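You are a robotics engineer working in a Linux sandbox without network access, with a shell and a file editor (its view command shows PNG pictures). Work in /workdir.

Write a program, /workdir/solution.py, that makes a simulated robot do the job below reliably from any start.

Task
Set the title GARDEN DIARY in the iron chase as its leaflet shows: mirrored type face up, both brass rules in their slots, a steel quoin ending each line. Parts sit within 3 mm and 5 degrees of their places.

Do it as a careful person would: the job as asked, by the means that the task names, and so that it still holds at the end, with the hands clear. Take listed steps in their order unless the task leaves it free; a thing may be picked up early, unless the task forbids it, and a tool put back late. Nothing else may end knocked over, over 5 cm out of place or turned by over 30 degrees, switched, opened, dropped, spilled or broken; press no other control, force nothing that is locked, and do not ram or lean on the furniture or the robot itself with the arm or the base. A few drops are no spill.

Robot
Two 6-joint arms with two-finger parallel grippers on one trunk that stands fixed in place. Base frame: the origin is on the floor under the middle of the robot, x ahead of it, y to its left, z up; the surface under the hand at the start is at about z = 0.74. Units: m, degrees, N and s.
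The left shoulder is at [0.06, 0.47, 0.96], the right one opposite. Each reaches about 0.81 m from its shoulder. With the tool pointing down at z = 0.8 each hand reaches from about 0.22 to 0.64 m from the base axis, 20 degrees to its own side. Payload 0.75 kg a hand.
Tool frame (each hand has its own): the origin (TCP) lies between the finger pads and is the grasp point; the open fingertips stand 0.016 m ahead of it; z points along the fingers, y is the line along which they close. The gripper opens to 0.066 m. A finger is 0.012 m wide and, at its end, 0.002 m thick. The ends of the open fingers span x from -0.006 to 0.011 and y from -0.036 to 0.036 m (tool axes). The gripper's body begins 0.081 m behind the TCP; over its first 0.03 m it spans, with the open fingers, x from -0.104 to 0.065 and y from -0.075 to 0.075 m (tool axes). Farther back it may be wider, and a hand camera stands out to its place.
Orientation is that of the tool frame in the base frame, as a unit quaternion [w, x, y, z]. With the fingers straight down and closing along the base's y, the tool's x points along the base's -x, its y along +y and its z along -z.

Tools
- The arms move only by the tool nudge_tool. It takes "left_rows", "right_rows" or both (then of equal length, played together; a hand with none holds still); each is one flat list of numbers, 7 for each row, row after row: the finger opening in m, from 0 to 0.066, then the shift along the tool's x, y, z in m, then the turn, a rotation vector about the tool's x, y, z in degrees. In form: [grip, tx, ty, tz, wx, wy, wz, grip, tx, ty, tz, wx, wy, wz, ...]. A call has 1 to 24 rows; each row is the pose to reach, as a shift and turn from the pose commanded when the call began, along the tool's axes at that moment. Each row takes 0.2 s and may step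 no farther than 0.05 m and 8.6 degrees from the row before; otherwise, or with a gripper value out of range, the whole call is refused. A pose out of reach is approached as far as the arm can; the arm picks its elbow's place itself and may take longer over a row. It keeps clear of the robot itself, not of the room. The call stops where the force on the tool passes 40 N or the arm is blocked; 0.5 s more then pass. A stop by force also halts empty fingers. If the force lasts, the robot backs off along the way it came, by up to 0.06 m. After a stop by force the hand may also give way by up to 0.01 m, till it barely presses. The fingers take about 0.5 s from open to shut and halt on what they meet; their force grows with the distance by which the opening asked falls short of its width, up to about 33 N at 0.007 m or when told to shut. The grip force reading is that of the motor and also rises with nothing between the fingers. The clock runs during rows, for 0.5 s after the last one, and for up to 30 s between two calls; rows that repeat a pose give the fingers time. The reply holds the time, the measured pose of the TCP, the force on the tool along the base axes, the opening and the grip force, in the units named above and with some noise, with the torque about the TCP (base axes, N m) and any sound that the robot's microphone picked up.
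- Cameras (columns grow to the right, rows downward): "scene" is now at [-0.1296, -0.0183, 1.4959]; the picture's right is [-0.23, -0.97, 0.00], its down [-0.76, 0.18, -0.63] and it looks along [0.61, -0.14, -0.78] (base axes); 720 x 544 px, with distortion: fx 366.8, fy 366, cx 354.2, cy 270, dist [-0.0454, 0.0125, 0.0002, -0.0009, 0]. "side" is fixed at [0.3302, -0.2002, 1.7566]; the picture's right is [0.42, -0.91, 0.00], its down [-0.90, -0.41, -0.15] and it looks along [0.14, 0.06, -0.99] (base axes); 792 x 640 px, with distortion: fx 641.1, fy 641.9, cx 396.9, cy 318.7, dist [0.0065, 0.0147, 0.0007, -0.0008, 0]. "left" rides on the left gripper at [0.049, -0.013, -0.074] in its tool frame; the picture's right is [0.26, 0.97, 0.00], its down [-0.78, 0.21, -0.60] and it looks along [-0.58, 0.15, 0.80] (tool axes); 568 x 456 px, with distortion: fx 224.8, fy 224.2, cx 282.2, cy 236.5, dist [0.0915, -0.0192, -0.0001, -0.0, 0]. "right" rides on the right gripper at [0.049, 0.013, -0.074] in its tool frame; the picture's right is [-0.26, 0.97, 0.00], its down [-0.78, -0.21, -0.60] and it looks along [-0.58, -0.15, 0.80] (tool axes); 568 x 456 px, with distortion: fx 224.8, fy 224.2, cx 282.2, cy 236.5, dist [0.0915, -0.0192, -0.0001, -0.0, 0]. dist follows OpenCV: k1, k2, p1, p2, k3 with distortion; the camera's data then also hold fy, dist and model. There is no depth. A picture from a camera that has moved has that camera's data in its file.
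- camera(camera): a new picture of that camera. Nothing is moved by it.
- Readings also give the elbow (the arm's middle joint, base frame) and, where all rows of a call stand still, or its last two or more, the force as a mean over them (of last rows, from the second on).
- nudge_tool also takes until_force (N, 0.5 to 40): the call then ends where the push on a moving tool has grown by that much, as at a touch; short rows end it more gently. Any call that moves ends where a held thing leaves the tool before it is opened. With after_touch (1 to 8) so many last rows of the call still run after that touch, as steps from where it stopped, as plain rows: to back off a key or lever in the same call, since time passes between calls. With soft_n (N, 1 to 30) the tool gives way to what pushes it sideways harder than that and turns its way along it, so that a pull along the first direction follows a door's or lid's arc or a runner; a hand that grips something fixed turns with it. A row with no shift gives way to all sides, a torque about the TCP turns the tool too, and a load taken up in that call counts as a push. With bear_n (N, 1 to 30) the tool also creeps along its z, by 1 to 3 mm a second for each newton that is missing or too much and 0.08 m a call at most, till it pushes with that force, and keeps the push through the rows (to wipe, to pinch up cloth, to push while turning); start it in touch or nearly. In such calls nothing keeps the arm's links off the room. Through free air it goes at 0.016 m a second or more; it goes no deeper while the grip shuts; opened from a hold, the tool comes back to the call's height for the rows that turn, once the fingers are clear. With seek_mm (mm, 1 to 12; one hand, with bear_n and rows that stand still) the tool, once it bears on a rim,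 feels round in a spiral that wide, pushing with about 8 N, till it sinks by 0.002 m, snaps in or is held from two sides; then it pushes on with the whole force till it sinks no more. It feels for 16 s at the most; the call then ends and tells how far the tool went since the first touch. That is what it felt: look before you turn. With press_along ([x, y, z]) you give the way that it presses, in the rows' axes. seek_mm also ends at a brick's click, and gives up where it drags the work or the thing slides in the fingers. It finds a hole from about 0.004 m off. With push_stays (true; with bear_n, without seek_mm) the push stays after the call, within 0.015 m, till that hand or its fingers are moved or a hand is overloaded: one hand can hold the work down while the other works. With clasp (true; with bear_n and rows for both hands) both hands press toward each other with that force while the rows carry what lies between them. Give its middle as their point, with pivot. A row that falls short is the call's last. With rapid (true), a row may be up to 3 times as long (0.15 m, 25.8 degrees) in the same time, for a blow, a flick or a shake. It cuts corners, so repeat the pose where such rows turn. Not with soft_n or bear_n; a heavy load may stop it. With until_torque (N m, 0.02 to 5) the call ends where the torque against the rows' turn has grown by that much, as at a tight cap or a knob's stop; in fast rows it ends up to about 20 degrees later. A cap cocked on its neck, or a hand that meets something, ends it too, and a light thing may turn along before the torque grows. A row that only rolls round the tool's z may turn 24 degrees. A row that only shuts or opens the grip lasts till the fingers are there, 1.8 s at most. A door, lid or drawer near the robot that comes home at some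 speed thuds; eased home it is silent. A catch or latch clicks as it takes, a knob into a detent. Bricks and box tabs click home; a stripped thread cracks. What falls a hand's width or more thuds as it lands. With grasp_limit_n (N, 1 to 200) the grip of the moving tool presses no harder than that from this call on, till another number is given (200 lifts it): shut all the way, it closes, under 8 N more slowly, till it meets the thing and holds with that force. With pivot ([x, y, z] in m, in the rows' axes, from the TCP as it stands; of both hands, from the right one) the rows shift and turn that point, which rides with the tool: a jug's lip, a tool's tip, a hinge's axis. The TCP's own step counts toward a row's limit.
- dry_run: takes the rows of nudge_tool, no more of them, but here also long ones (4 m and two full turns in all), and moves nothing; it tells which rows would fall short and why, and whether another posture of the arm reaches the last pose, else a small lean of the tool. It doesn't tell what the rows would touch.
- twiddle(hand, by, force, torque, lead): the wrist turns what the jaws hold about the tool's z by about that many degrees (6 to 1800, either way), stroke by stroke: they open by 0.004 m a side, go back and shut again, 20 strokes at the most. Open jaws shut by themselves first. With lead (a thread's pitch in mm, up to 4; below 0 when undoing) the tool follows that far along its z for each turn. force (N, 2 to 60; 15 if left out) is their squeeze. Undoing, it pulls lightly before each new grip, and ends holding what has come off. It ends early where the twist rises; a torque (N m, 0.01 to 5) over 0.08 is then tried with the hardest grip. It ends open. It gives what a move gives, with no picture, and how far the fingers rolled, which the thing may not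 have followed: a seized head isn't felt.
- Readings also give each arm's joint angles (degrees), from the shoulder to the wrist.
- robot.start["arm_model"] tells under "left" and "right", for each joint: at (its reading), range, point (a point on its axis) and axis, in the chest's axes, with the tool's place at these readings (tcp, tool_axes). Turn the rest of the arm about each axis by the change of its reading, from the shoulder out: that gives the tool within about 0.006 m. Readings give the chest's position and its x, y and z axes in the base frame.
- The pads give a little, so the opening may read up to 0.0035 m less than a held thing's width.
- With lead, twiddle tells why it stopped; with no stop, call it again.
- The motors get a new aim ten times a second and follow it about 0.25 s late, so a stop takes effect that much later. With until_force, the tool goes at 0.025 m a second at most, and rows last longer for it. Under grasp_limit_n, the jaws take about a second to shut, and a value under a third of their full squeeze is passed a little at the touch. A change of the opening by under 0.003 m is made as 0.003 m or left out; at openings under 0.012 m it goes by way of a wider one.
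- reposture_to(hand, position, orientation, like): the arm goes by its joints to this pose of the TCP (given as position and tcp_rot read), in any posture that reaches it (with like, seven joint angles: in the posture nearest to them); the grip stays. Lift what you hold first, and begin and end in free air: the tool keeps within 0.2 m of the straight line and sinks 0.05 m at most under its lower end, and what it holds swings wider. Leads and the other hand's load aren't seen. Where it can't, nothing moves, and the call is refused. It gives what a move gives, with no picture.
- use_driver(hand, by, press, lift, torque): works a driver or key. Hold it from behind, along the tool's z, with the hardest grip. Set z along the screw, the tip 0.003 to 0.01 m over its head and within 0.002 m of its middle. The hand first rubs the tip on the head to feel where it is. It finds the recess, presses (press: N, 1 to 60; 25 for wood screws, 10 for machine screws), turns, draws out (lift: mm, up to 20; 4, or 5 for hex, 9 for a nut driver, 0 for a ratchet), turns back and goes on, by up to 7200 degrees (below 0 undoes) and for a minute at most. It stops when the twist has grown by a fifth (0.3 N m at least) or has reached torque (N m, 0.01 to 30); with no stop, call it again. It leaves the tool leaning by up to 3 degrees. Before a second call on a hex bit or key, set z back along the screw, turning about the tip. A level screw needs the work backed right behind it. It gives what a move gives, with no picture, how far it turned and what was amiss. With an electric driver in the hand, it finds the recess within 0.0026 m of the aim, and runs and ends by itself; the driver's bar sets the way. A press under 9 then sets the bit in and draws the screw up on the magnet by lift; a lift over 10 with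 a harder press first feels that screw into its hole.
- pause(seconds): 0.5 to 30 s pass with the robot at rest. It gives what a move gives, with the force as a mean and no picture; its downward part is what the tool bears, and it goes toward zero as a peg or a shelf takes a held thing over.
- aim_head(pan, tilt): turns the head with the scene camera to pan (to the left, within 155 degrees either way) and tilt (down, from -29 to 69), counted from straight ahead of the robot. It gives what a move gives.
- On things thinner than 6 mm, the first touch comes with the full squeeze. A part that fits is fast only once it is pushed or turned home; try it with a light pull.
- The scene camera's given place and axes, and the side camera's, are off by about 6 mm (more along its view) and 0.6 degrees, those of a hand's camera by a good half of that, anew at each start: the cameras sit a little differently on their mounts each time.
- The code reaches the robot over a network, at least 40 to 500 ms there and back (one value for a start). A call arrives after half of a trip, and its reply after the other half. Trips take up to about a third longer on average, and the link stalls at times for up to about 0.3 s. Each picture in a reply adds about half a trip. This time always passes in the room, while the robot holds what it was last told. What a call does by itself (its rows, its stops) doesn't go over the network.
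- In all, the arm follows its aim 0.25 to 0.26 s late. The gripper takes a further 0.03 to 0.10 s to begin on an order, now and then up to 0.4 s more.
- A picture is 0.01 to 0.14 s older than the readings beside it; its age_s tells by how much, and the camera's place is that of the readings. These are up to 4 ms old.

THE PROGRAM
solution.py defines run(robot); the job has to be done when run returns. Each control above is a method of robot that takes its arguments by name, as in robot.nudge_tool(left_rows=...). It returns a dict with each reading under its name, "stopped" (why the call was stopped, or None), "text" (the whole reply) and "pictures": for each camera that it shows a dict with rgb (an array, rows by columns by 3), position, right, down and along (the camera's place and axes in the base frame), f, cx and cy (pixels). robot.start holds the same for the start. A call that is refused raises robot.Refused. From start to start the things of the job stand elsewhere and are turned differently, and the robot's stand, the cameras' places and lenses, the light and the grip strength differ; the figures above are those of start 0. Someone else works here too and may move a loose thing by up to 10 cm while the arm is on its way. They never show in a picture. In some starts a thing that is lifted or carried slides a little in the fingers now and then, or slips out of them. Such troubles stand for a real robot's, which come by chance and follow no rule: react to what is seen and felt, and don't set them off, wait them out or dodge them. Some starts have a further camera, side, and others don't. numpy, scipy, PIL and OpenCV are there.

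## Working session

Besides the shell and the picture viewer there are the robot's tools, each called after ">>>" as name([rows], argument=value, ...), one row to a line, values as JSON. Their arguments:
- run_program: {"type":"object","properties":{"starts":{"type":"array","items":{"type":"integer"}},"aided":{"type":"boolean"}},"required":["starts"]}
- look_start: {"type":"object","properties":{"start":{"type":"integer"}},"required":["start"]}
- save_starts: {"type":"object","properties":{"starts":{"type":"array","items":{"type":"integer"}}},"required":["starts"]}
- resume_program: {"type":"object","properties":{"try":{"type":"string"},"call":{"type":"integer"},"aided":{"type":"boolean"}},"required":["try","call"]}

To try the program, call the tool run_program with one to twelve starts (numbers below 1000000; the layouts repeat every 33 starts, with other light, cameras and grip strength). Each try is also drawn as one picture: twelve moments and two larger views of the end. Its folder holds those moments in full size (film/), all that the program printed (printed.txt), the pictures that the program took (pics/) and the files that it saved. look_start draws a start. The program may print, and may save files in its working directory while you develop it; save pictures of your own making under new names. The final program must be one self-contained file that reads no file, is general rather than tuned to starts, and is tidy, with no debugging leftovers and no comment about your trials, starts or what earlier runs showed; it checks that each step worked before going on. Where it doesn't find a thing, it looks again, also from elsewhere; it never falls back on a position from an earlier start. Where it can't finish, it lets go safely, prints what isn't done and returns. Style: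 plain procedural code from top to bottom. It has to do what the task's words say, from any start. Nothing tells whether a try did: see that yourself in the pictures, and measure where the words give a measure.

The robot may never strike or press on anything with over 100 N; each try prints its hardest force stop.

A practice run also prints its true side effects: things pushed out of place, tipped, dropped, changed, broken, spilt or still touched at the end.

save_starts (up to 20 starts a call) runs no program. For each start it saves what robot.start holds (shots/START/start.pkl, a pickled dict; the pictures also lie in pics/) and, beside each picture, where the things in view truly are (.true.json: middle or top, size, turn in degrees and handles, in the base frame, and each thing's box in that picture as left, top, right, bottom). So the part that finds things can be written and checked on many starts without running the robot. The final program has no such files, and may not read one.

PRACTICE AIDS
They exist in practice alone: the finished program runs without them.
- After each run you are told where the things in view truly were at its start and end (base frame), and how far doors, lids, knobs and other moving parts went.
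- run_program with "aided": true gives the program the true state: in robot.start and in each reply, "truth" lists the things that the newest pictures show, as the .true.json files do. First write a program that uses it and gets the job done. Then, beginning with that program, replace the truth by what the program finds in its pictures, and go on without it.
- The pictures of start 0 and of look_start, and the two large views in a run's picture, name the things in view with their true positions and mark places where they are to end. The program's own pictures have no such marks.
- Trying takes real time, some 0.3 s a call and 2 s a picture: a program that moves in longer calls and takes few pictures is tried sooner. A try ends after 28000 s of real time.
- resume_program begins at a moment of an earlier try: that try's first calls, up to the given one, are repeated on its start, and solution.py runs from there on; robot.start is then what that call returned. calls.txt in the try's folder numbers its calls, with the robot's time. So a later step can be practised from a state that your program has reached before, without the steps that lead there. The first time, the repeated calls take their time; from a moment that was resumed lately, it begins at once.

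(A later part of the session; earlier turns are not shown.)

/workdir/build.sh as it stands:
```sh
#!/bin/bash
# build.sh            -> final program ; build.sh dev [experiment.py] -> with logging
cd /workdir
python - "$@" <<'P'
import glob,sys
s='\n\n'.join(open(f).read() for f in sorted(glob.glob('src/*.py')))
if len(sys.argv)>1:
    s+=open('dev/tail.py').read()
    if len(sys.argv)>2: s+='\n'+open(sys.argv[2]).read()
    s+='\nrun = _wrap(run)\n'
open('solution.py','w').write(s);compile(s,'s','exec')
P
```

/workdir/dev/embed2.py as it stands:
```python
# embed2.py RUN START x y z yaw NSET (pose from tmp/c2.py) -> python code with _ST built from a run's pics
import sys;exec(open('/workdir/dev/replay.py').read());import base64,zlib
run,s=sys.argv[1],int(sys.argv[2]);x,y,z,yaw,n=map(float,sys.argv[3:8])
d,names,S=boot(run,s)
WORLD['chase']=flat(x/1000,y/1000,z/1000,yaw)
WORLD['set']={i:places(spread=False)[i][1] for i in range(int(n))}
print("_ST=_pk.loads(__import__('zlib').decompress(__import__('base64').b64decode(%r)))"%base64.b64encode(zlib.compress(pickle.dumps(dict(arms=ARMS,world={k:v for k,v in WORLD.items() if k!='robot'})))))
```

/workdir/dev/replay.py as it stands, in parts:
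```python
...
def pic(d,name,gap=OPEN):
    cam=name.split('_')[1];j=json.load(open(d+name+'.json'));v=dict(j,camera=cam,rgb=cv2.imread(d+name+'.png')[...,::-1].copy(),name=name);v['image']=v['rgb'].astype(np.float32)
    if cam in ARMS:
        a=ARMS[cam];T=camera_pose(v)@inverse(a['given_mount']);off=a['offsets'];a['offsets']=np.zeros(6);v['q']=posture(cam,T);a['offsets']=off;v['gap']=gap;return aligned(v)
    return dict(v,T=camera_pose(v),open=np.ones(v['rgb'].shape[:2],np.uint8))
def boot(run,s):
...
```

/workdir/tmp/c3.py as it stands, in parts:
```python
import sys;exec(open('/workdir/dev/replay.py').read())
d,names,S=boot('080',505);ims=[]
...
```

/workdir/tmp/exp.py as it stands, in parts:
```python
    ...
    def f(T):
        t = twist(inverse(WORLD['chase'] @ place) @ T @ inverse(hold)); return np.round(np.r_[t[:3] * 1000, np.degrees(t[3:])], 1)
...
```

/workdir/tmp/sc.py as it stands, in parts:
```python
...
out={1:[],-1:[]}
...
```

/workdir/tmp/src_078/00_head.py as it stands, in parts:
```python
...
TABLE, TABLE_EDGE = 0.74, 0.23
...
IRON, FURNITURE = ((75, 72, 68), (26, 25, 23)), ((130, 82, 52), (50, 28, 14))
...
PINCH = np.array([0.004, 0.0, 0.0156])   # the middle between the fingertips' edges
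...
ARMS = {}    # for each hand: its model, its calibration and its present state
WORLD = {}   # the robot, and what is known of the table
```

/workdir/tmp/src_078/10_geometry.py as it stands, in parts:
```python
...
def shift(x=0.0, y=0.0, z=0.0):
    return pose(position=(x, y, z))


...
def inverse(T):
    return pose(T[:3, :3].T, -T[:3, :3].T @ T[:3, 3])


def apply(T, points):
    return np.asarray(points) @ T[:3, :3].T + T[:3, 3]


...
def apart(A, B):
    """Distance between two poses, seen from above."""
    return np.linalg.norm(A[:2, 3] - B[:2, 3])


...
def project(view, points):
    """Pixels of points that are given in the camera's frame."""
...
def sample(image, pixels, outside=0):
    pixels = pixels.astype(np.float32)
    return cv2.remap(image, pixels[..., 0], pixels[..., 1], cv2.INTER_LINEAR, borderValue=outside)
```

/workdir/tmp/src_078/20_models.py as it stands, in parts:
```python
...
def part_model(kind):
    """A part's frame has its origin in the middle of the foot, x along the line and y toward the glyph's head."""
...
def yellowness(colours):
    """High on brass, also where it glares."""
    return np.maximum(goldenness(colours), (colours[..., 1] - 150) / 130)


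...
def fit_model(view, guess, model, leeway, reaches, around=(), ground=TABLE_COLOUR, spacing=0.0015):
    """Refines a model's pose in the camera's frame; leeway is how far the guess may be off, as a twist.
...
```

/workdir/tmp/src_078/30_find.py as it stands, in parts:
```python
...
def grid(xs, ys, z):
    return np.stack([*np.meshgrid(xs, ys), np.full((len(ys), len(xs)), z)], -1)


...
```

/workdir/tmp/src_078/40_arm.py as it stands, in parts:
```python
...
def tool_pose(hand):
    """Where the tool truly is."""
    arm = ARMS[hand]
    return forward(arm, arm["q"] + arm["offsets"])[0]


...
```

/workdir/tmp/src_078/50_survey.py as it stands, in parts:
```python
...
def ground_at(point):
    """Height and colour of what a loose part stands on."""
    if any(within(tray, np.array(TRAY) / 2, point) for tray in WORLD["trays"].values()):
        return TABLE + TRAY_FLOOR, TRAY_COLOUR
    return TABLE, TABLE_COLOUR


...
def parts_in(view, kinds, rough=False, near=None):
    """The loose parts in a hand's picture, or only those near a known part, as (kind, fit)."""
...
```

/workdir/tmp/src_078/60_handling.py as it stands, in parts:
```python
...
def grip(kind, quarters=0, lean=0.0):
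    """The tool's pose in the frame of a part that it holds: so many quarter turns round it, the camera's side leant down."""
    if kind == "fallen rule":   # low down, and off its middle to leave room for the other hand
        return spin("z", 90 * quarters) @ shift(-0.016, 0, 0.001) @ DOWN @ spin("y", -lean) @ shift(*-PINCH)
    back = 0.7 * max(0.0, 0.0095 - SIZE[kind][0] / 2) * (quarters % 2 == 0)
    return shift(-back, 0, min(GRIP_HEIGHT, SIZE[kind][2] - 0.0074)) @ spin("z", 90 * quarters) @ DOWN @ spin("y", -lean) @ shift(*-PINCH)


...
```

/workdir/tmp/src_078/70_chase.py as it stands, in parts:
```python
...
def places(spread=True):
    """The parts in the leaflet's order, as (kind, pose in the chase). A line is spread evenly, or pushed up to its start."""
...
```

View /workdir/tmp/a.png

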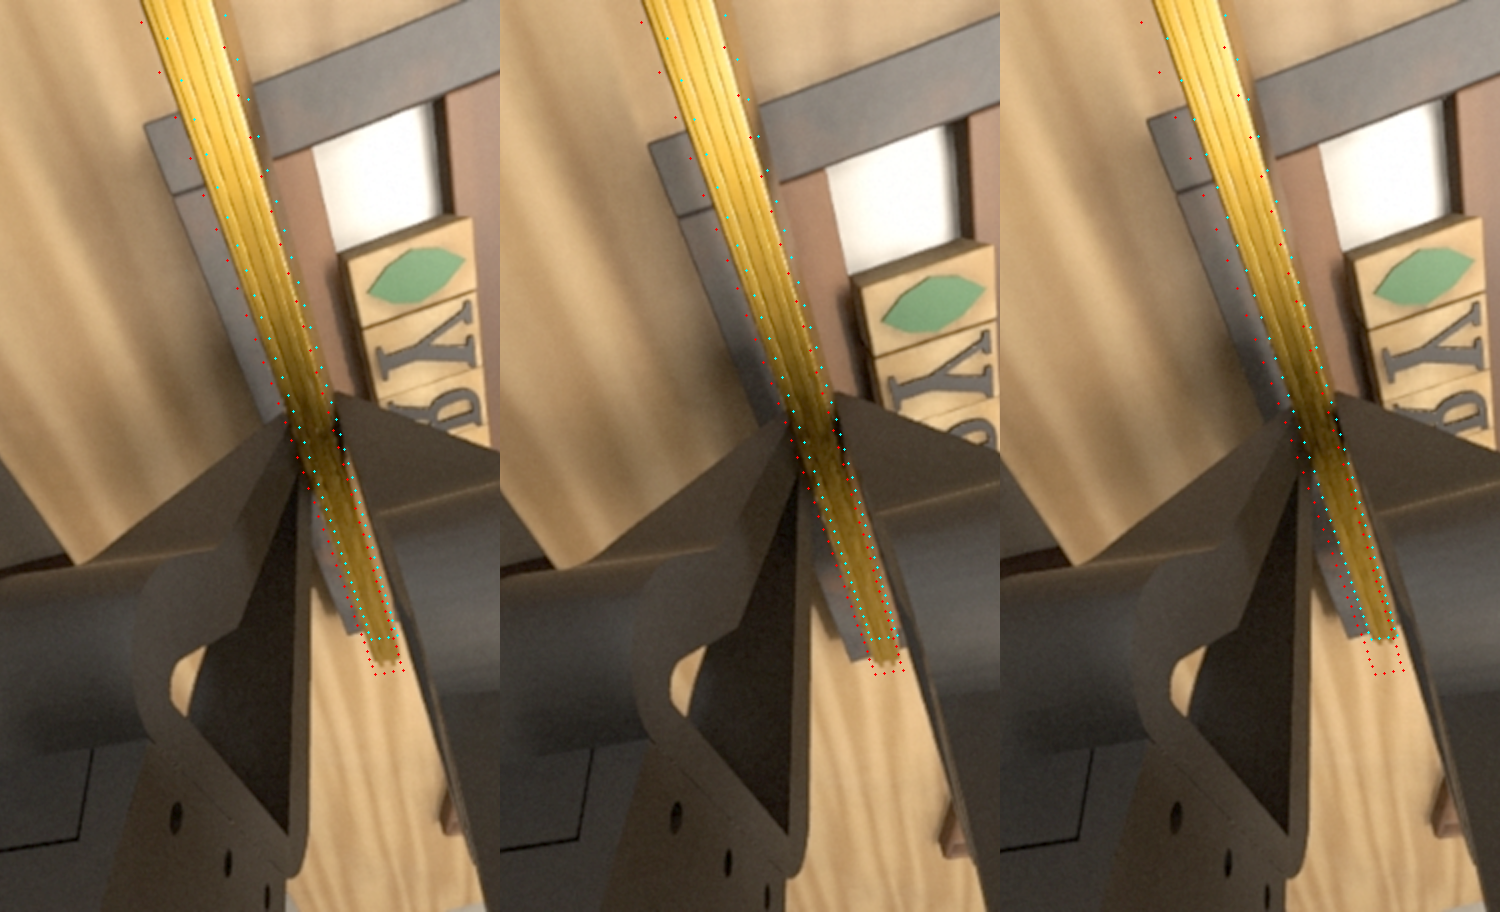

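```bash
cd /workdir && sed -n '76,260p' src/30_find.py; sed -n '/^def put_down/,/^def [a-z]*/p' src/60_handling.py
```

```text
def finger_points(points, side, opening):
    return (points + [0, opening / 2, 0]) * [1, side, 1]


def past_fingers(view, mount, opening, margin):
    """The pixels of a hand's camera that its fingers leave free."""
    free = np.ones(view["rgb"].shape[:2], np.uint8)
    for side in (-1, 1):
        for piece in (np.vstack([FINGER_END, FINGER_ROOT]), KNUCKLE):
            corners = apply(inverse(mount), finger_points(piece, side, opening))
            lines = np.linspace(corners[:, None], corners[None], 6).reshape(-1, 3)
            cv2.fillConvexPoly(free, cv2.convexHull(project(view, lines).round().astype(np.int32)), 0)
    return cv2.erode(free, np.ones((2 * margin + 1,) * 2, np.uint8), borderValue=0)
def put_down(hand, kind, hold, takings=()):
    """Stands a held part on a free spot of the table and lets go of it there. Returns it, or None if it has slipped out.

    Unless other grips are named, the right hand is to take it next, as nearly in the plain grip as there is room for."""
    takings = takings or [grip(kind, 0, lean) for lean in (0, 10, 20, 30) if lean == 0 or hand == "left"]
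    tried = []
    while laden(hand):
        spot = free_spot(hand, kind, hold, takings, tried) if len(tried) < 5 else None
        if spot is None:
            raise Trouble("there is no free spot on the table")
        tried.append(spot)
        T = spot @ hold
        lowered = travel(hand, shift(z=0.03) @ T) and laden(hand) and move(hand, shift(z=-0.006) @ T, stride=0.008)
        if lowered and laden(hand) and tool_pose(hand)[2, 3] < T[2, 3] + 0.009:
            here = tool_pose(hand)
            move(hand, here, opening=ARMS[hand]["gap"] + 0.017)
            move(hand, lifted(here), stride=0.02)
            return note_part(kind, upright(here @ inverse(hold)))
    return None
```

>>> save_starts(starts=[484,485,486,487,488,489,490,491,492,493,494,495,496,497,498,499,501,502,504,506])

```text
shots/484: start.pkl, pics/000_scene.true.json, pics/000_right.true.json, pics/000_left.true.json, pics/000_side.true.json
shots/485: start.pkl, pics/000_scene.true.json, pics/000_right.true.json, pics/000_left.true.json, pics/000_side.true.json
shots/486: start.pkl, pics/000_scene.true.json, pics/000_right.true.json, pics/000_left.true.json, pics/000_side.true.json
shots/487: start.pkl, pics/000_scene.true.json, pics/000_right.true.json, pics/000_left.true.json, pics/000_side.true.json
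shots/488: start.pkl, pics/000_scene.true.json, pics/000_right.true.json, pics/000_left.true.json, pics/000_side.true.json
shots/489: start.pkl, pics/000_scene.true.json, pics/000_right.true.json, pics/000_left.true.json, pics/000_side.true.json
shots/490: start.pkl, pics/000_scene.true.json, pics/000_right.true.json, pics/000_left.true.json, pics/000_side.true.json
shots/491: start.pkl, pics/000_scene.true.json, pics/000_right.true.json, pics/000_left.true.json, pics/000_side.true.json
shots/492: start.pkl, pics/000_scene.true.json, pics/000_right.true.json, pics/000_left.true.json, pics/000_side.true.json
shots/493: start.pkl, pics/000_scene.true.json, pics/000_right.true.json, pics/000_left.true.json, pics/000_side.true.json
shots/494: start.pkl, pics/000_scene.true.json, pics/000_right.true.json, pics/000_left.true.json, pics/000_side.true.json
shots/495: start.pkl, pics/000_scene.true.json, pics/000_right.true.json, pics/000_left.true.json, pics/000_side.true.json
shots/496: start.pkl, pics/000_scene.true.json, pics/000_right.true.json, pics/000_left.true.json, pics/000_side.true.json
shots/497: start.pkl, pics/000_scene.true.json, pics/000_right.true.json, pics/000_left.true.json, pics/000_side.true.json
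shots/498: start.pkl, pics/000_scene.true.json, pics/000_right.true.json, pics/000_left.true.json, pics/000_side.true.json
shots/499: start.pkl, pics/000_scene.true.json, pics/000_right.true.json, pics/000_left.true.json, pics/000_side.true.json
shots/501: start.pkl, pics/000_scene.true.json, pics/000_right.true.json, pics/000_left.true.json, pics/000_side.true.json
shots/502: start.pkl, pics/000_scene.true.json, pics/000_right.true.json, pics/000_left.true.json, pics/000_side.true.json
shots/504: start.pkl, pics/000_scene.true.json, pics/000_right.true.json, pics/000_left.true.json, pics/000_side.true.json
shots/506: start.pkl, pics/000_scene.true.json, pics/000_right.true.json, pics/000_left.true.json, pics/000_side.true.json
```

```bash
cd /workdir && grep -n "^def " src/50_survey.py; sed -n '/^def parts_in/,/^def [a-z]*/p;/^def fit_part/,/^def [a-z]*/p;/^def measure_part/,/^def [a-z]*/p' src/50_survey.py
```

```text
7:def within(T, half, points, margin=0.0):
13:def ground_at(point):
20:def chase_in(view, wood):
34:def trays_in(view, wood):
43:def wall_in(view, wood):
50:def look_over_table():
63:def fit_part(view, kind, T, rough=False, expected=False):
96:def family(kind):
101:def kinds_with(sought):
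106:def parts_in(view, kinds, rough=False, near=None):
129:def upright(T):
133:def known(kind):
138:def unset(kind):
143:def forget(part):
147:def note_part(kind, T, merit=np.inf):
161:def note_parts_in(view, sought=None):
178:def viewpoint(hand, point, yaw, lean=0.0, distance=0.2):
191:def survey(hand):
213:def match_arms(left_views):
232:def measure_tray(hand, views):
241:def search(kind, wanted, near, radius=1.0):
def fit_part(view, kind, T, rough=False, expected=False):
    """Measures a loose part near the pose T. The leeway is wide while the arm is not calibrated.

    A plain wooden block shows faintly on the table, so less of it has to agree where it is expected."""
    leeway = (0.01, 0.01, 0.008, 0.07, 0.07, 0.2) if rough else (0.01, 0.01, 0.002, 0.008, 0.008, 0.2)
    reaches = (14, 8, 3, 2) if kind in RULES else (6, 3, 2)
    ground = SHADE if kind in TUMBLED else ground_at(T[:3, 3])[1]
    length, width, height = SIZE[kind]
    models = [part_model(kind)]
    if kind in QUOINS:   # its foot is chamfered, so one that has tumbled looks narrower or wider
        models += [[block([-x / 2, -width / 2, 0], [x / 2, width / 2, height], STEEL)] for x in (0.016, 0.0186, 0.02, 0.021, 0.0235)]
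    fit = max((fit_model(view, inverse(view["T"]) @ T, model, leeway, reaches, ground=ground) for model in models),
              key=lambda fit: fit["share"])
    share = fit["share"]
    if kind in GLYPHS:
        share = (share + share_of(fit, fit["points"][:, 2] > height + RELIEF / 2)) / 2
    top = grid(np.linspace(-0.47, 0.47, 29) * length, np.array([-0.3, 0, 0.3]) * width, height)
    top = sample(view["image"], project(view, apply(fit["T"], top)))
    if kind in RULES:   # a bright grain of the table has a rule's outline, and a rule's side looks like a fallen one
        ends = share_of(fit, np.abs(fit["directions"][:, 0]) < 0.1)
        fit["sure"] = share > 0.5 and fit["count"] > 70 and np.percentile(goldenness(top), 90) > 0.5 and (kind == "rule" or ends > 0.4)
    elif kind in TUMBLED:
        plain = np.median(goldenness(top)) > 0.18 and np.std(brightness(top)) < 0.1
        fit["sure"] = plain and share > (0.64 if expected else 0.84) and fit["count"] > 40
    elif kind in QUOINS:
        grey = np.percentile(goldenness(top[:, 6:-6]), 85) < 0.22
        fit["sure"] = grey and share > (0.72 if kind == "quoin" else 0.6) and fit["count"] > 47
    else:
        fit["sure"] = share > 0.72 and fit["count"] > 70
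    fit["merit"] = fit["count"] * share ** 4 * (0.5 if kind == "upended quoin" else 1)   # a quoin's top looks like its side
    return fit


def family(kind):
def parts_in(view, kinds, rough=False, near=None):
    """The loose parts in a hand's picture, or only those near a known part, as (kind, fit)."""
    half, middle, spots = 0.24, view["T"], []
    if near is not None:
        half, middle, spots = 0.11, near["T"], [[(1, near["kind"], *near["T"][:2, 3], yaw_of(near["T"]))]]
    xs, ys = (np.arange(-half, half, 0.002) + at for at in middle[:2, 3])
    matches = [match for kind in kinds for match in scan(view, kind, xs, ys, TABLE + SIZE[kind][2] + 0.003, 0.7 if kind in GLYPHS else 0.6)]
    for match in sorted(matches, reverse=True):
        wanted = near is None or apart(middle, shift(*match[2:4])) < (0.04 if match[1] in RULES else 0.02)
        if wanted and not within(WORLD["chase"], OUTER, match[2:4], 0.0):
            spot = next((s for s in spots if np.hypot(*np.subtract(s[0][2:4], match[2:4])) < 0.012), None)
            spots.append([match]) if spot is None else spot.append(match)
    found = []
    for spot in spots:
        tried = [match for match in spot if match[1] not in TUMBLED][:4] + [match for match in spot if match[1] in TUMBLED][:4]
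        fits = [(kind, fit_part(view, kind, flat(x, y, ground_at((x, y))[0], yaw), rough, near is not None and near["kind"] in TUMBLED))
                for _, kind, x, y, yaw in tried]
        found += sorted((f for f in fits if f[1]["sure"]), key=lambda f: f[1]["merit"])[-1:]
    found.sort(key=lambda f: -f[1]["count"])
    return [f for i, f in enumerate(found)
            if all(np.linalg.norm(f[1]["T"][:3, 3] - other[1]["T"][:3, 3]) > 0.015 for other in found[:i])]


def upright(T):
```

```bash
cd /workdir && export OPENBLAS_NUM_THREADS=1 && nproc && cat > tmp/c4.py <<'E'
import sys;exec(open('/workdir/dev/replay.py').read())
np.set_printoptions(precision=1,suppress=True,linewidth=200)
run,s=sys.argv[1],int(sys.argv[2])
d,names,S=boot(run,s)
WORLD['chase']=shift(5)
R=[n for n in names if 'right' in n];prev=None;was=False;out=[]
def held(v):
    T=inverse(grip('rule')@ARMS['right']['mount'])
    P=grid(np.r_[np.linspace(-0.05,-0.02,8),np.linspace(0.02,0.055,8)],[0],0.023).reshape(-1,3)
    return np.percentile(yellowness(sample(v['image'],project(v,apply(T,P)))),15)>0.47
for n in R:
    v=pic(d,n,0.0076);h=held(v)
    if h and not was and prev:
        T=inverse(grip('rule')@ARMS['right']['mount'])
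        xs=np.arange(0.05,0.12,0.0005);y=yellowness(sample(v['image'],project(v,apply(T,grid(xs,[0],0.023).reshape(-1,3))))).ravel()
        end=xs[np.argmin(gaussian_filter1d(y,2,order=1))]*1000-75
        p=pic(d,prev,0.026);F=parts_in(p,['rule'])
        ARMS['right']['q']=p['q'];tool=tool_pose('right')
        F=sorted(F,key=lambda f:apart(p['T']@f[1]['T'],tool))
        C=p['T']@F[0][1]['T'] if F else None
        out.append([s,prev,n,np.degrees(p['q']).round(),None if C is None else C[:3,3]*1000,None if C is None else ground_at(C[:3,3])[0],None if C is None else (F[0][1]['count'],round(F[0][1]['share'],2)),'end %.1f'%end,0])
    if h and out: out[-1][-1]+=1
    was,prev=h,n
for o in out: print(*[str(x).replace('np.float64','').replace('_right','') for x in o])
E
(for s in $(seq 472 483); do echo 077 $s; done; for s in $(seq 484 495); do echo 079 $s; done; for s in 472 $(seq 496 506); do echo 080 $s; done) | xargs -P 4 -L 1 python tmp/c4.py 2>&1 | sort -n > tmp/c4.txt; cat tmp/c4.txt
```

```text
2
472 376 383 [  3.  16. 113.   3.  50.  17.] [ 452.8 -452.3  743.6] 0.744 (203, (0.8)) end -3.0 1
472 398 403 [  4.  16. 114.   3.  51.  17.] [ 452.6 -452.5  743.5] 0.744 (201, (0.8)) end 6.5 1
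472 422 430 [  58.   57.   40.    3.   82. -121.] [337.5  25.8 736.5] 0.74 (192, (0.76)) end 3.0 1
472 434 443 [  59.   57.   40.    3.   83. -121.] [337.1  27.7 737.1] 0.74 (193, (0.77)) end -3.0 6
472 515 521 [ 30.  -2. 139.   3.  41. 121.] [ 277.2 -363.7  738. ] 0.74 (237, (0.89)) end 0.5 1
473 403 410 [ 39.   6. 129.   2.  45. 128.] [ 293.2 -304.   736.7] 0.74 (193, (0.78)) end 1.0 1
473 441 448 [ 67.  54.  52.   2.  75. 156.] [278.7  51.8 739.8] 0.74 (135, (0.64)) end 2.5 3
474 379 386 [-5. 31. 89.  4. 62.  5.] [ 542.9 -514.5  744.1] 0.744 (231, (0.94)) end 3.0 1
474 416 421 [ 62.  37.  78.   4.  66. -23.] [289.2 -11.4 742.6] 0.74 (247, (1.0)) end 2.5 1
475 360 366 [ -2.  27.  95.  -0.  58. 162.] [ 478.7 -492.   743.4] 0.744 (220, (0.94)) end 1.0 1
475 396 402 [ 67.  45.  64.  -0.  72. 159.] [268.4   3.6 739. ] 0.74 (189, (0.81)) end 2.0 1
476 432 440 [ -8.  22. 103.   6.  56.  14.] [ 496.2 -531.5  743.8] 0.744 (208, (0.78)) end 0.5 1
476 477 485 [ 66.  51.  51.   5.  77. 160.] [289.6 -17.4 736.1] 0.74 (237, (0.9)) end -2.5 3
477 367 372 [ -2.  22. 105.  -2.  55.   6.] [ 489.2 -483.7  745.3] 0.744 (232, (0.93)) end 1.5 1
477 402 408 [ 65.  36.  80.  -2.  66. -22.] [265.5   0.6 739.3] 0.74 (229, (0.9)) end -4.5 1
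478 398 405 [ -2.  20. 107.  -1.  53.   0.] [ 480.8 -479.6  744.5] 0.744 (221, (0.89)) end 1.0 1
478 438 443 [ 66.  37.  79.  -2.  65. -24.] [263.3   5.4 739.5] 0.74 (239, (0.95)) end 4.5 3
479 356 362 [ -3.  27.  96.  -4.  55. 162.] [ 475.6 -497.7  744.4] 0.744 (226, (0.92)) end -0.5 1
479 390 397 [ 68.  45.  64.  -4.  69. 161.] [260.4   9.1 738.4] 0.74 (242, (0.98)) end 0.0 1
480 376 381 [ 26.   1. 136.  -1.  44. 112.] [ 305.1 -382.3  738.8] 0.74 (180, (0.72)) end 3.5 1
480 417 426 [61. 44. 65. -1. 73. 58.] [336.2   0.  738.5] 0.74 (130, (0.56)) end 1.0 1
481 368 373 [  0.  44.  64.   1.  71. 168.] [ 573.3 -470.2  744.4] 0.744 (243, (0.92)) end 1.0 1
481 403 409 [ 64.  37.  78.   1.  64. -26.] [269.5   1.1 743.2] 0.74 (245, (0.99)) end 2.0 1
482 428 434 [ 4. 38. 76. -3. 69. 22.] [ 582.6 -435.7  745.3] 0.744 (196, (0.78)) end 6.0 1
482 464 472 [62. 44. 66. -3. 73. 66.] None None None end -1.5 1
483 358 363 [-5. 29. 92. -2. 61. -0.] [ 531.1 -508.6  744.6] 0.744 (206, (0.83)) end 3.0 1
483 389 395 [ 65.  37.  79.  -2.  67. -27.] [265.9   1.9 742. ] 0.74 (207, (0.91)) end -3.5 1
484 397 402 [-1. 32. 86. -0. 61.  2.] [ 552.7 -474.   744.6] 0.744 (224, (0.91)) end 29.5 1
484 432 437 [ 65.  36.  79.  -1.  64. -25.] [268.6   2.3 736.2] 0.74 (240, (0.96)) end 2.5 1
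485 407 415 [ -4.  36.  79.   4.  63. 165.] [ 533.6 -506.6  742.6] 0.744 (218, (0.89)) end -1.5 1
485 449 457 [ 66.  44.  65.   3.  69. 155.] [274.2   1.2 740.5] 0.74 (222, (0.9)) end 4.0 3
487 417 422 [  9.   0. 137.   1.  42. -21.] [ 335.6 -420.6  739.6] 0.74 (174, (0.71)) end -3.0 1
487 464 470 [63. 47. 60.  0. 73. 64.] [333.3  11.1 739.8] 0.74 (183, (0.74)) end 3.0 1
489 361 366 [-0. 32. 87. -2. 61.  6.] [ 551.6 -469.2  745.3] 0.744 (202, (0.9)) end 1.0 3
489 399 405 [ 65.  38.  77.  -2.  65. -24.] [268.1   3.  739.7] 0.74 (183, (0.91)) end 2.5 1
491 348 354 [ 11.   1. 137.   3.  43. 101.] [ 320.9 -440.4  738.5] 0.74 (213, (0.87)) end 1.5 1
491 385 392 [  56.   46.   61.    3.   74. -124.] [343.6 -25.2 738.8] 0.74 (187, (0.75)) end 0.0 1
492 398 405 [  1.  43.  66.   3.  72. 163.] [ 568.5 -468.9  743.1] 0.744 (243, (0.98)) end 1.0 1
492 431 437 [ 63.  37.  78.   3.  66. -24.] [281.4  -4.9 741. ] 0.74 (250, (0.99)) end -0.5 1
494 046 048 [49. 47. 50.  0. 63.  0.] None None None end -0.5 1
494 426 433 [-2. 36. 78. -0. 66. 11.] [ 580.  -490.6  744.4] 0.744 (200, (0.79)) end 4.0 1
494 464 469 [ 67.  45.  63.  -0.  72. 157.] [274.8  -0.7 739. ] 0.74 (230, (0.91)) end 0.0 1
496 411 417 [56. 34. 84. -1. 63. 59.] [348.4 -72.1 740.6] 0.74 (144, (0.54)) end 1.0 1
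496 445 453 [ 67.  44.  66.  -1.  71. 158.] [265.4   1.  740.2] 0.74 (233, (0.93)) end 5.0 1
497 395 401 [-0. 39. 75.  2. 67. -4.] [ 589.7 -467.8  744.8] 0.744 (182, (0.86)) end 4.5 1
497 431 440 [ 60.  33.  86.   2.  62. -34.] [282.5 -33.7 743. ] 0.74 (187, (0.98)) end 2.0 1
498 389 395 [ 1. 29. 91.  5. 61. 26.] [ 536.2 -464.2  743.6] 0.744 (195, (0.8)) end 0.5 1
498 422 429 [ 65.  49.  56.   4.  77. 157.] [285.1   6.5 741.1] 0.74 (206, (0.84)) end -0.5 1
499 363 368 [ -2.  18. 111.   1.  53.   5.] [ 467.1 -491.4  743.7] 0.744 (213, (0.86)) end 22.0 1
499 395 400 [ 65.  44.  65.   1.  72. 153.] [279.5  -4.2 738.4] 0.74 (204, (0.82)) end -3.0 1
500 353 358 [ -5.  20. 106.   3.  55. 169.] [ 440.9 -505.8  743.9] 0.744 (230, (0.95)) end 3.5 1
500 386 391 [ 65.  45.  64.   2.  72. 156.] [279.   -2.1 741.2] 0.74 (221, (0.9)) end 5.0 6
500 466 472 [ 55.  27.  95.   2.  58. 146.] [ 311.6 -129.1  739. ] 0.74 (183, (0.74)) end 1.5 7
500 539 545 [ 55.  28.  95.   2.  58. 146.] [ 311.9 -125.2  739.6] 0.74 (181, (0.74)) end 0.5 1
501 368 374 [ 2. 31. 88. -1. 62.  5.] [ 544.1 -456.4  744. ] 0.744 (199, (0.8)) end 5.0 1
501 406 414 [ 65.  38.  78.  -2.  67. -26.] [265.1   1.5 740.4] 0.74 (174, (0.75)) end 4.5 1
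502 406 411 [  6.  15. 116.  -0.  51.  25.] [ 436.6 -441.4  743.1] 0.744 (199, (0.81)) end -0.5 1
502 443 453 [  62.   61.   33.   -2.   88. -116.] [314.8  47.1 738.9] 0.74 (195, (0.73)) end -2.5 1
503 352 359 [ -4.  27.  95.  -1.  58. 152.] [ 477.7 -510.2  743.1] 0.744 (234, (0.94)) end -3.5 1
503 387 395 [ 69.  52.  50.  -2.  78. 158.] [256.5  35.4 739.6] 0.74 (230, (0.93)) end 15.5 9
503 450 457 [ 36.  11. 123.  -1.  46.  36.] [ 346.4 -278.8  740.3] 0.74 (226, (0.91)) end 3.5 3
504 350 355 [ -5.  12. 119.   1.  47.   9.] [ 425.2 -506.4  744.1] 0.744 (190, (0.77)) end 4.0 1
504 383 389 [ 65.  36.  80.   1.  62. -28.] [267.2   3.1 742.5] 0.74 (199, (0.86)) end 0.5 1
505 365 370 [  3.  16. 113.   3.  50.  18.] [ 451.7 -453.   744.6] 0.744 (200, (0.75)) end 0.5 1
505 402 411 [  59.   57.   41.    3.   82. -122.] [331.3  29.3 734.9] 0.74 (237, (0.92)) end 16.0 6
505 479 484 [ 34.  -0. 138.   3.  41. 125.] [ 276.  -346.2  739. ] 0.74 (236, (0.89)) end 0.5 1
506 400 408 [ 22.   1. 137.   2.  42. 111.] [ 306.8 -392.4  738.7] 0.74 (222, (0.83)) end -10.5 1
506 446 449 [  49.   43.   73.    8.   56. -147.] [361.5 -35.3 735.1] 0.74 (152, (0.63)) end 2.0 2
```

```bash
cd /workdir && export OPENBLAS_NUM_THREADS=1; python tmp/c2.py 080 500 428 -186 -94 345 420; grep -n camera runs/080_start500/calls.txt | awk '{print $1}' | cut -d: -f1 | tr '\n' ' ' | cut -c200-; echo; ls runs/080_start500/pics/*.png | xargs -n1 basename | sort -n | cut -c1-5 | tr '\n' ' ' | cut -c300-
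```

```text
351_right tool [-45.5 -13.8  77.5] q [ 43.  37.  83.   3.  62. 138.] | 328 0.66 [ 438.5 -188.6  744.5] -96.3 0.5
358_right tool [-26.9  71.   75.1] q [ 36.  40.  79.  -1.  53. 134.] | 161 0.46 [ 438.8 -188.3  744.8] -96.3 0.6
371_right tool [-26.   32.7 115.9] q [ 44.  29.  93. -21.  47. 154.] | 314 0.66 [ 438.  -188.6  744.5] -96.6 0.6
391_right tool [-25.8 -51.   74.9] q [ 47.  26. 105.  -6.  41. 150.] | 74 0.35 [ 436.5 -186.9  736.3] -96.9 0.2
404_right tool [-33.1 -51.5  69. ] q [ 48.  28. 103.  -6.  42. 152.] | 115 0.29 [ 435.9 -189.1  744.8] -97.7 0.2
413_right tool [-28.4 -52.   68.4] q [ 47.  27. 104.  -5.  41. 149.] | 117 0.3 [ 435.6 -189.4  744.5] -97.5 0.0
73 282 287 294 296 302 311 313 318 330 334 344 349 361 370 379 391 401 417 420 425 428 431 440 449 461 470 486 489 495 506 508 513 515 521 525 538 543 545 551 553 555 557 559 561 563 565 567 569 571 573 575 577 579 581 583 585 587 595 602 604 

 237_r 243_r 251_r 255_l 269_r 276_r 283_r 286_l 297_r 302_r 308_r 310_r 320_r 325_r 333_r 335_r 341_r 351_r 353_r 358_r 371_r 375_l 386_r 391_r 404_r 413_r 423_r 436_r 446_r 463_r 466_r 472_r 475_r 478_r 487_r 497_r 509_r 519_r 536_r 539_r 545_r 556_r 558_r 563_r 565_r 572_r 576_r 589_r 594_r 596_r 603_r 605_r 607_r 609_r 611_r 613_r 615_r 617_r 619_r 621_r 623_r 625_r 627_r 629_r 631_r 633_r 635_r 637_r 639_r 648_r 655_r 657_r 
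```

```bash
cd /workdir && export OPENBLAS_NUM_THREADS=1 && python dev/embed2.py 080 500 438.2 -188.6 744.5 -96.5 14 > tmp/st500.py; cat tmp/st500.py tmp/step_body.py > tmp/exp.py && ./build.sh dev tmp/exp.py
```

```text
(no output)
```

>>> resume_program(try="080_start500", call=348)

```text
start 500: the program ran to its end; ended at 791 s after 45 calls; force stops 1, the hardest at 40 N; side effects: chase is still touched; rule is still touched; picture: runs/085_start500/film.png
truly, at the start (base frame, m): iron chase middle [0.521, -0.163, 0.748], turned -91.0 degrees; letter g type middle [0.447, 0.08, 0.756], turned -76.0 degrees; letter a type middle [0.393, -0.344, 0.756], turned -88.0 degrees; letter r type middle [0.529, 0.051, 0.756], turned -78.0 degrees; letter d type middle [0.467, -0.389, 0.756], turned -77.0 degrees; letter e type middle [0.365, 0.109, 0.756], turned -67.0 degrees; letter n type middle [0.333, -0.406, 0.756], turned -84.0 degrees; leaf ornament middle [0.339, -0.46, 0.756], turned -89.0 degrees; letter d type middle [0.4, 0.007, 0.756], turned -71.0 degrees; letter i type middle [0.461, -0.336, 0.756], turned -78.0 degrees; letter a type middle [0.429, 0.131, 0.756], turned -69.0 degrees; letter r type middle [0.407, -0.451, 0.756], turned -84.0 degrees; letter y type middle [0.383, 0.058, 0.756], turned -71.0 degrees; leaf ornament middle [0.4, -0.398, 0.756], turned -84.0 degrees; brass rule middle [0.435, -0.498, 0.756], turned 7.0 degrees; steel quoin middle [0.465, 0.029, 0.755], turned -75.0 degrees
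truly, at the end (base frame, m): iron chase middle [0.429, -0.184, 0.748], turned -95.0 degrees; letter g type middle [0.45, -0.256, 0.758], turned -95.0 degrees; letter a type middle [0.452, -0.23, 0.758], turned -95.0 degrees; letter r type middle [0.403, -0.173, 0.758], turned -95.0 degrees; letter d type middle [0.456, -0.185, 0.758], turned -95.0 degrees; letter e type middle [0.458, -0.165, 0.758], turned -95.0 degrees; letter n type middle [0.46, -0.142, 0.758], turned -96.0 degrees; leaf ornament middle [0.395, -0.255, 0.758], turned -95.0 degrees; letter d type middle [0.397, -0.235, 0.758], turned -95.0 degrees; letter i type middle [0.398, -0.217, 0.758], turned -95.0 degrees; letter a type middle [0.401, -0.197, 0.758], turned -95.0 degrees; letter r type middle [0.454, -0.207, 0.758], turned -95.0 degrees; letter y type middle [0.405, -0.153, 0.758], turned -95.0 degrees; leaf ornament middle [0.407, -0.131, 0.758], turned -95.0 degrees; brass rule middle [0.492, -0.19, 0.758], turned 85.0 degrees; steel quoin middle [0.465, 0.029, 0.755], turned -75.0 degrees
True [ 438.01 -188.2   744.03] -96.58299463228244
True [ 437.32 -188.83  744.41] -96.7685754954886
felt 6  [ 0.6 -9.6 10.   0.  -0.3 -0.1] F [ 4. -3. 15.] gap 7.4
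[ 0.    0.   -7.66]
settle True
first 10 [-8.4  4.  29.7 20.1 11.5  0.1] [-9.3  3.6 29.7 20.2 11.9  0.4] F [-0.  1.  1.] gap 7.4
[ 46.54  21.51 120.17 -22.54  19.73 165.26]
all 14 [-1.   0.  -1.3  0.   0.   0. ] [ 1.   0.9  3.8 -0.2 -0.2  0.5] F [12. -9. 15.] gap 7.4
True [ 437.47 -189.    744.25] -96.50451417141574
felt 19  [-0.1 -7.8 10.   0.2  0.   0. ] F [ 8. -7. 23.] gap 7.4
[ 0.    0.   -7.57]
settle True
first 20 [-8.4  4.  29.7 20.1 11.5  0.1] [-9.1  4.4 29.6 20.  11.5  0.3] F [0. 0. 1.] gap 7.4
[ 46.35  21.58 120.01 -21.95  19.95 164.35]
step 22 [-8.4  3.  24.7 20.1 11.5  0.1] [-8.   3.9 24.4 20.1 11.4  0. ] F [-1.  0.  1.] gap 7.4
step 24 [-8.4 -8.  18.7 20.1 11.5  0.1] [-7.  -3.3 19.8 20.5 11.4  1.4] F [-2.  5.  1.] gap 7.4
step 26 [-8.3 -4.5 16.8 10.1 11.9  0.1] [-6.6 -0.4 18.2 10.3 11.7  0.4] F [ 4. -2.  1.] gap 7.4
step 28 [-8.6 -1.  11.   0.  11.  -0. ] [-8.1  0.4 11.4 -0.3 10.8  0.1] F [ 2. -4.  0.] gap 7.4
step 30 [ 8.6 -1.   7.8  0.   7.  -0. ] [ 1.2 -0.3 10.4  0.4  8.   0.4] F [-10.   6.  -7.] gap 7.4
step 32 [ 8.  -2.   0.7  0.   0.   0. ] [ 1.4 -0.1  4.3  0.2  0.8  0.3] F [ 1. -2.  1.] gap 7.4
step 34 [-12.   -2.    0.7   0.    0.    0. ] [ 0.3  0.3  4.2 -0.8 -1.1  0.1] F [ 20. -14.  19.] gap 7.4
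step 36 [10.  -2.   0.7  0.   0.   0. ] [ 1.3 -0.2  4.7  0.6  1.   0.3] F [-11.   6.  -4.] gap 7.4
step 38 [ 8.   0.  -4.3  0.   0.   0. ] [1.3 0.2 4.1 0.5 1.  0.3] F [ 0. -3. 16.] gap 7.4
STOPPED 40 stopped in row 8 (right hand): the force on the tool passed its limit at 40 N (the readings are from after the
step 40 [-9.   0.  -4.3  0.   0.   0. ] [ 0.5  0.4  4.4 -0.9 -1.1  0.3] F [ 1. -1.  6.] gap 7.4
step 42 [ 7.   0.  -4.3  0.   0.   0. ] [0.4 0.4 4.3 0.7 1.2 0.3] F [-5.  2. -1.] gap 7.4
step 44 [-1.   0.  -1.3  0.   0.   0. ] [ 0.3  0.6  4.1  0.1 -0.1  0.3] F [10. -8.  5.] gap 7.4
calls 45 pics 17 real 85 cpu 1
```

```bash
cd /workdir && export OPENBLAS_NUM_THREADS=1 && cat > tmp/c5.py <<'E'
import sys;exec(open('/workdir/dev/replay.py').read())
np.set_printoptions(precision=1,suppress=True,linewidth=200)
run,s=sys.argv[1],int(sys.argv[2])
d,names,S=boot(run,s)
WORLD['chase']=shift(5)
R=[n for n in names if 'right' in n][9:];i=0;out=[];kinds=[k for k,_ in places() if k!='rule'];prev=None;was=False
def held(v,kind):
    seen=inverse(grip(kind)@ARMS['right']['mount'])
    f=max((fit_model(v,seen,part_model(kind),l,r,ground=FURNITURE[0],spacing=0.001) for l,r in (((0.001,0.0003,0.001,0.004,0.015,0.004),(5,3,2)),((0.005,0.0003,0.005,0.004,0.15,0.004),(16,10,5,2)))),key=lambda f:f['share'])
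    return (inverse(ARMS['right']['mount']@f['T']),f['share']) if f['share']>0.55 and f['count']>30 else None
for n in R:
    v=pic(d,n,0.0315);ARMS['right']['q']=v['q'];T=tool_pose('right')
    roll=np.degrees(np.arcsin(abs(T[2,1])))
    if not (5<roll<9.0 and abs(T[2,0])<0.04): was=False;prev=T;continue
    if was: out[-1]+='+';continue
    if i>=len(kinds): break
    for j in (i,i-1):
        h=held(v,kinds[j])
        if h: break
    else: j=i
    out.append('%s%s:%s'%(kinds[j][0],'t' if ground_at(prev[:3,3])[0]==TABLE else '','%.0f'%(apply(h[0],PINCH)[2]*1000) if h else '?'));i=j+1;was=True
print(s,*out)
E
(for s in $(seq 484 495); do echo 079 $s; done; for s in 472 $(seq 496 506); do echo 080 $s; done) | xargs -P 2 -L 1 python tmp/c5.py 2>&1 | sort -n
```

```text
472 Gt:13 A:14 R:13 D:13 Et:14 N:13 l:? Dt:12 I:13 At:12 Rt:13 Yt:12 l:? q:14 qt:12
484 Gt:13 A:? R:? D:13 Et:13 N:12 l:? Dt:? Dt:12 It:14 At:11 Rt:? Yt:14 l:13 q:13 qt:13
485 Gt:11 A:12 R:12 D:13 Et:12 N:12 l:14 Dt:13 I:13 At:12 Rt:12 Yt:11 l:13 q:? q:13
486 Gt:9 A:12 R:13 D:12 Et:11 N:12 l:14 Dt:11 I:13 At:10 Rt:12 Yt:12 l:12 q:13 qt:11
487 Gt:11 A:12 R:12 D:12 Et:12 N:13 l:13 lt:13 Dt:14 It:14 At:13 Rt:13 Yt:12 l:13 q:14 qt:12
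488 Gt:12 A:12 R:13+ D:12 Et:14 N:12+ l:13 Dt:12 I:14 At:13 Rt:13 Yt:13 l:? q:12+ qt:11
489 Gt:12 A:12 R:12 D:13 Et:12 N:12 l:? Dt:13 I:13 At:13 Rt:11 Yt:12 l:13 q:14 qt:12
490 Gt:14 A:? R:? D:12 Et:13 N:15 l:? Dt:14 I:12 At:? Rt:? Yt:14 l:? q:14 qt:11
491 Gt:12 A:14 R:12 D:14 Et:13 N:12 l:? Dt:14 I:13 At:12 Rt:13 Yt:13 l:13 q:15 qt:12
492 Gt:11 A:13 R:12 D:13 Et:13+ N:13 l:11++ Dt:13 I:12 At:13 Rt:13 Yt:13 l:12 q:14 qt:13
493 Gt:12 A:13 R:? D:14 Et:13 N:14 l:? Dt:13 I:13 At:12 Rt:12 Yt:14 l:? lt:14 q:14 qt:12
494 Gt:10 A:12 R:12 Dt:13 Et:16 N:13 l:13+ Dt:13 It:13 At:14 Rt:13 Yt:12 l:12 q:13 qt:12
495 Gt:12 A:13 R:13 D:13 Et:12+ N:14 l:? Dt:12 I:13 At:10 Rt:11 Yt:13 l:13 q:13 qt:12
496 Gt:12+ A:13 R:14 D:13 Et:12 N:11 l:? Dt:15 I:13 At:13 Rt:12 Yt:12 l:11 q:14 qt:12
497 Gt:11 A:13 R:10 Dt:13 Et:13 N:10 l:? Dt:11 It:15 At:11 Rt:11 Yt:12 l:? q:14 qt:14
498 Gt:13 A:11 R:14 D:12 Et:14 N:12 l:13 lt:13 Dt:13 It:13 At:11 Rt:14 Yt:13 l:12 q:12 qt:13
499 Gt:13 A:15 R:13 D:12 Et:13 N:13 l:13 lt:14 Dt:15 I:14 At:14 Rt:14 Yt:13 l:13 q:17 qt:13
500 Gt:11 A:11 R:13 D:12 Et:12+ N:11 l:12 D:12 I:13 At:11 Rt:12 Yt:10 l:13 q:15 qt:13
501 Gt:12 A:11 R:13 D:13 Et:12 N:12 l:? Dt:12 I:13 At:12 Rt:13 Yt:12 l:? q:14 qt:10
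502 Gt:11 A:13 R:14 D:15+ Et:12 N:14 l:? Dt:13 I:14 At:13 Rt:12 Yt:14 l:16 q:14 qt:14
503 Gt:10 A:14 R:11 D:12 Et:12 N:13 l:14 Dt:12 I:12 At:11 Rt:10 Yt:11 l:13 q:13 qt:13
504 Gt:12 A:13 R:14 D:13 Et:15 N:14 l:13 Dt:12 I:13 At:11 Rt:14 Yt:12 l:14 q:15 qt:13
505 Gt:9 A:11 R:? D:13 Et:10 N:14 l:? Dt:13 I:13 At:? Rt:? Yt:? l:? q:14 qt:12
506 Gt:11 A:12 R:12 D:12 Et:11 N:12 l:16 Dt:12 I:16 At:16 Rt:10 Yt:11 l:13 qt:12 qt:17
```

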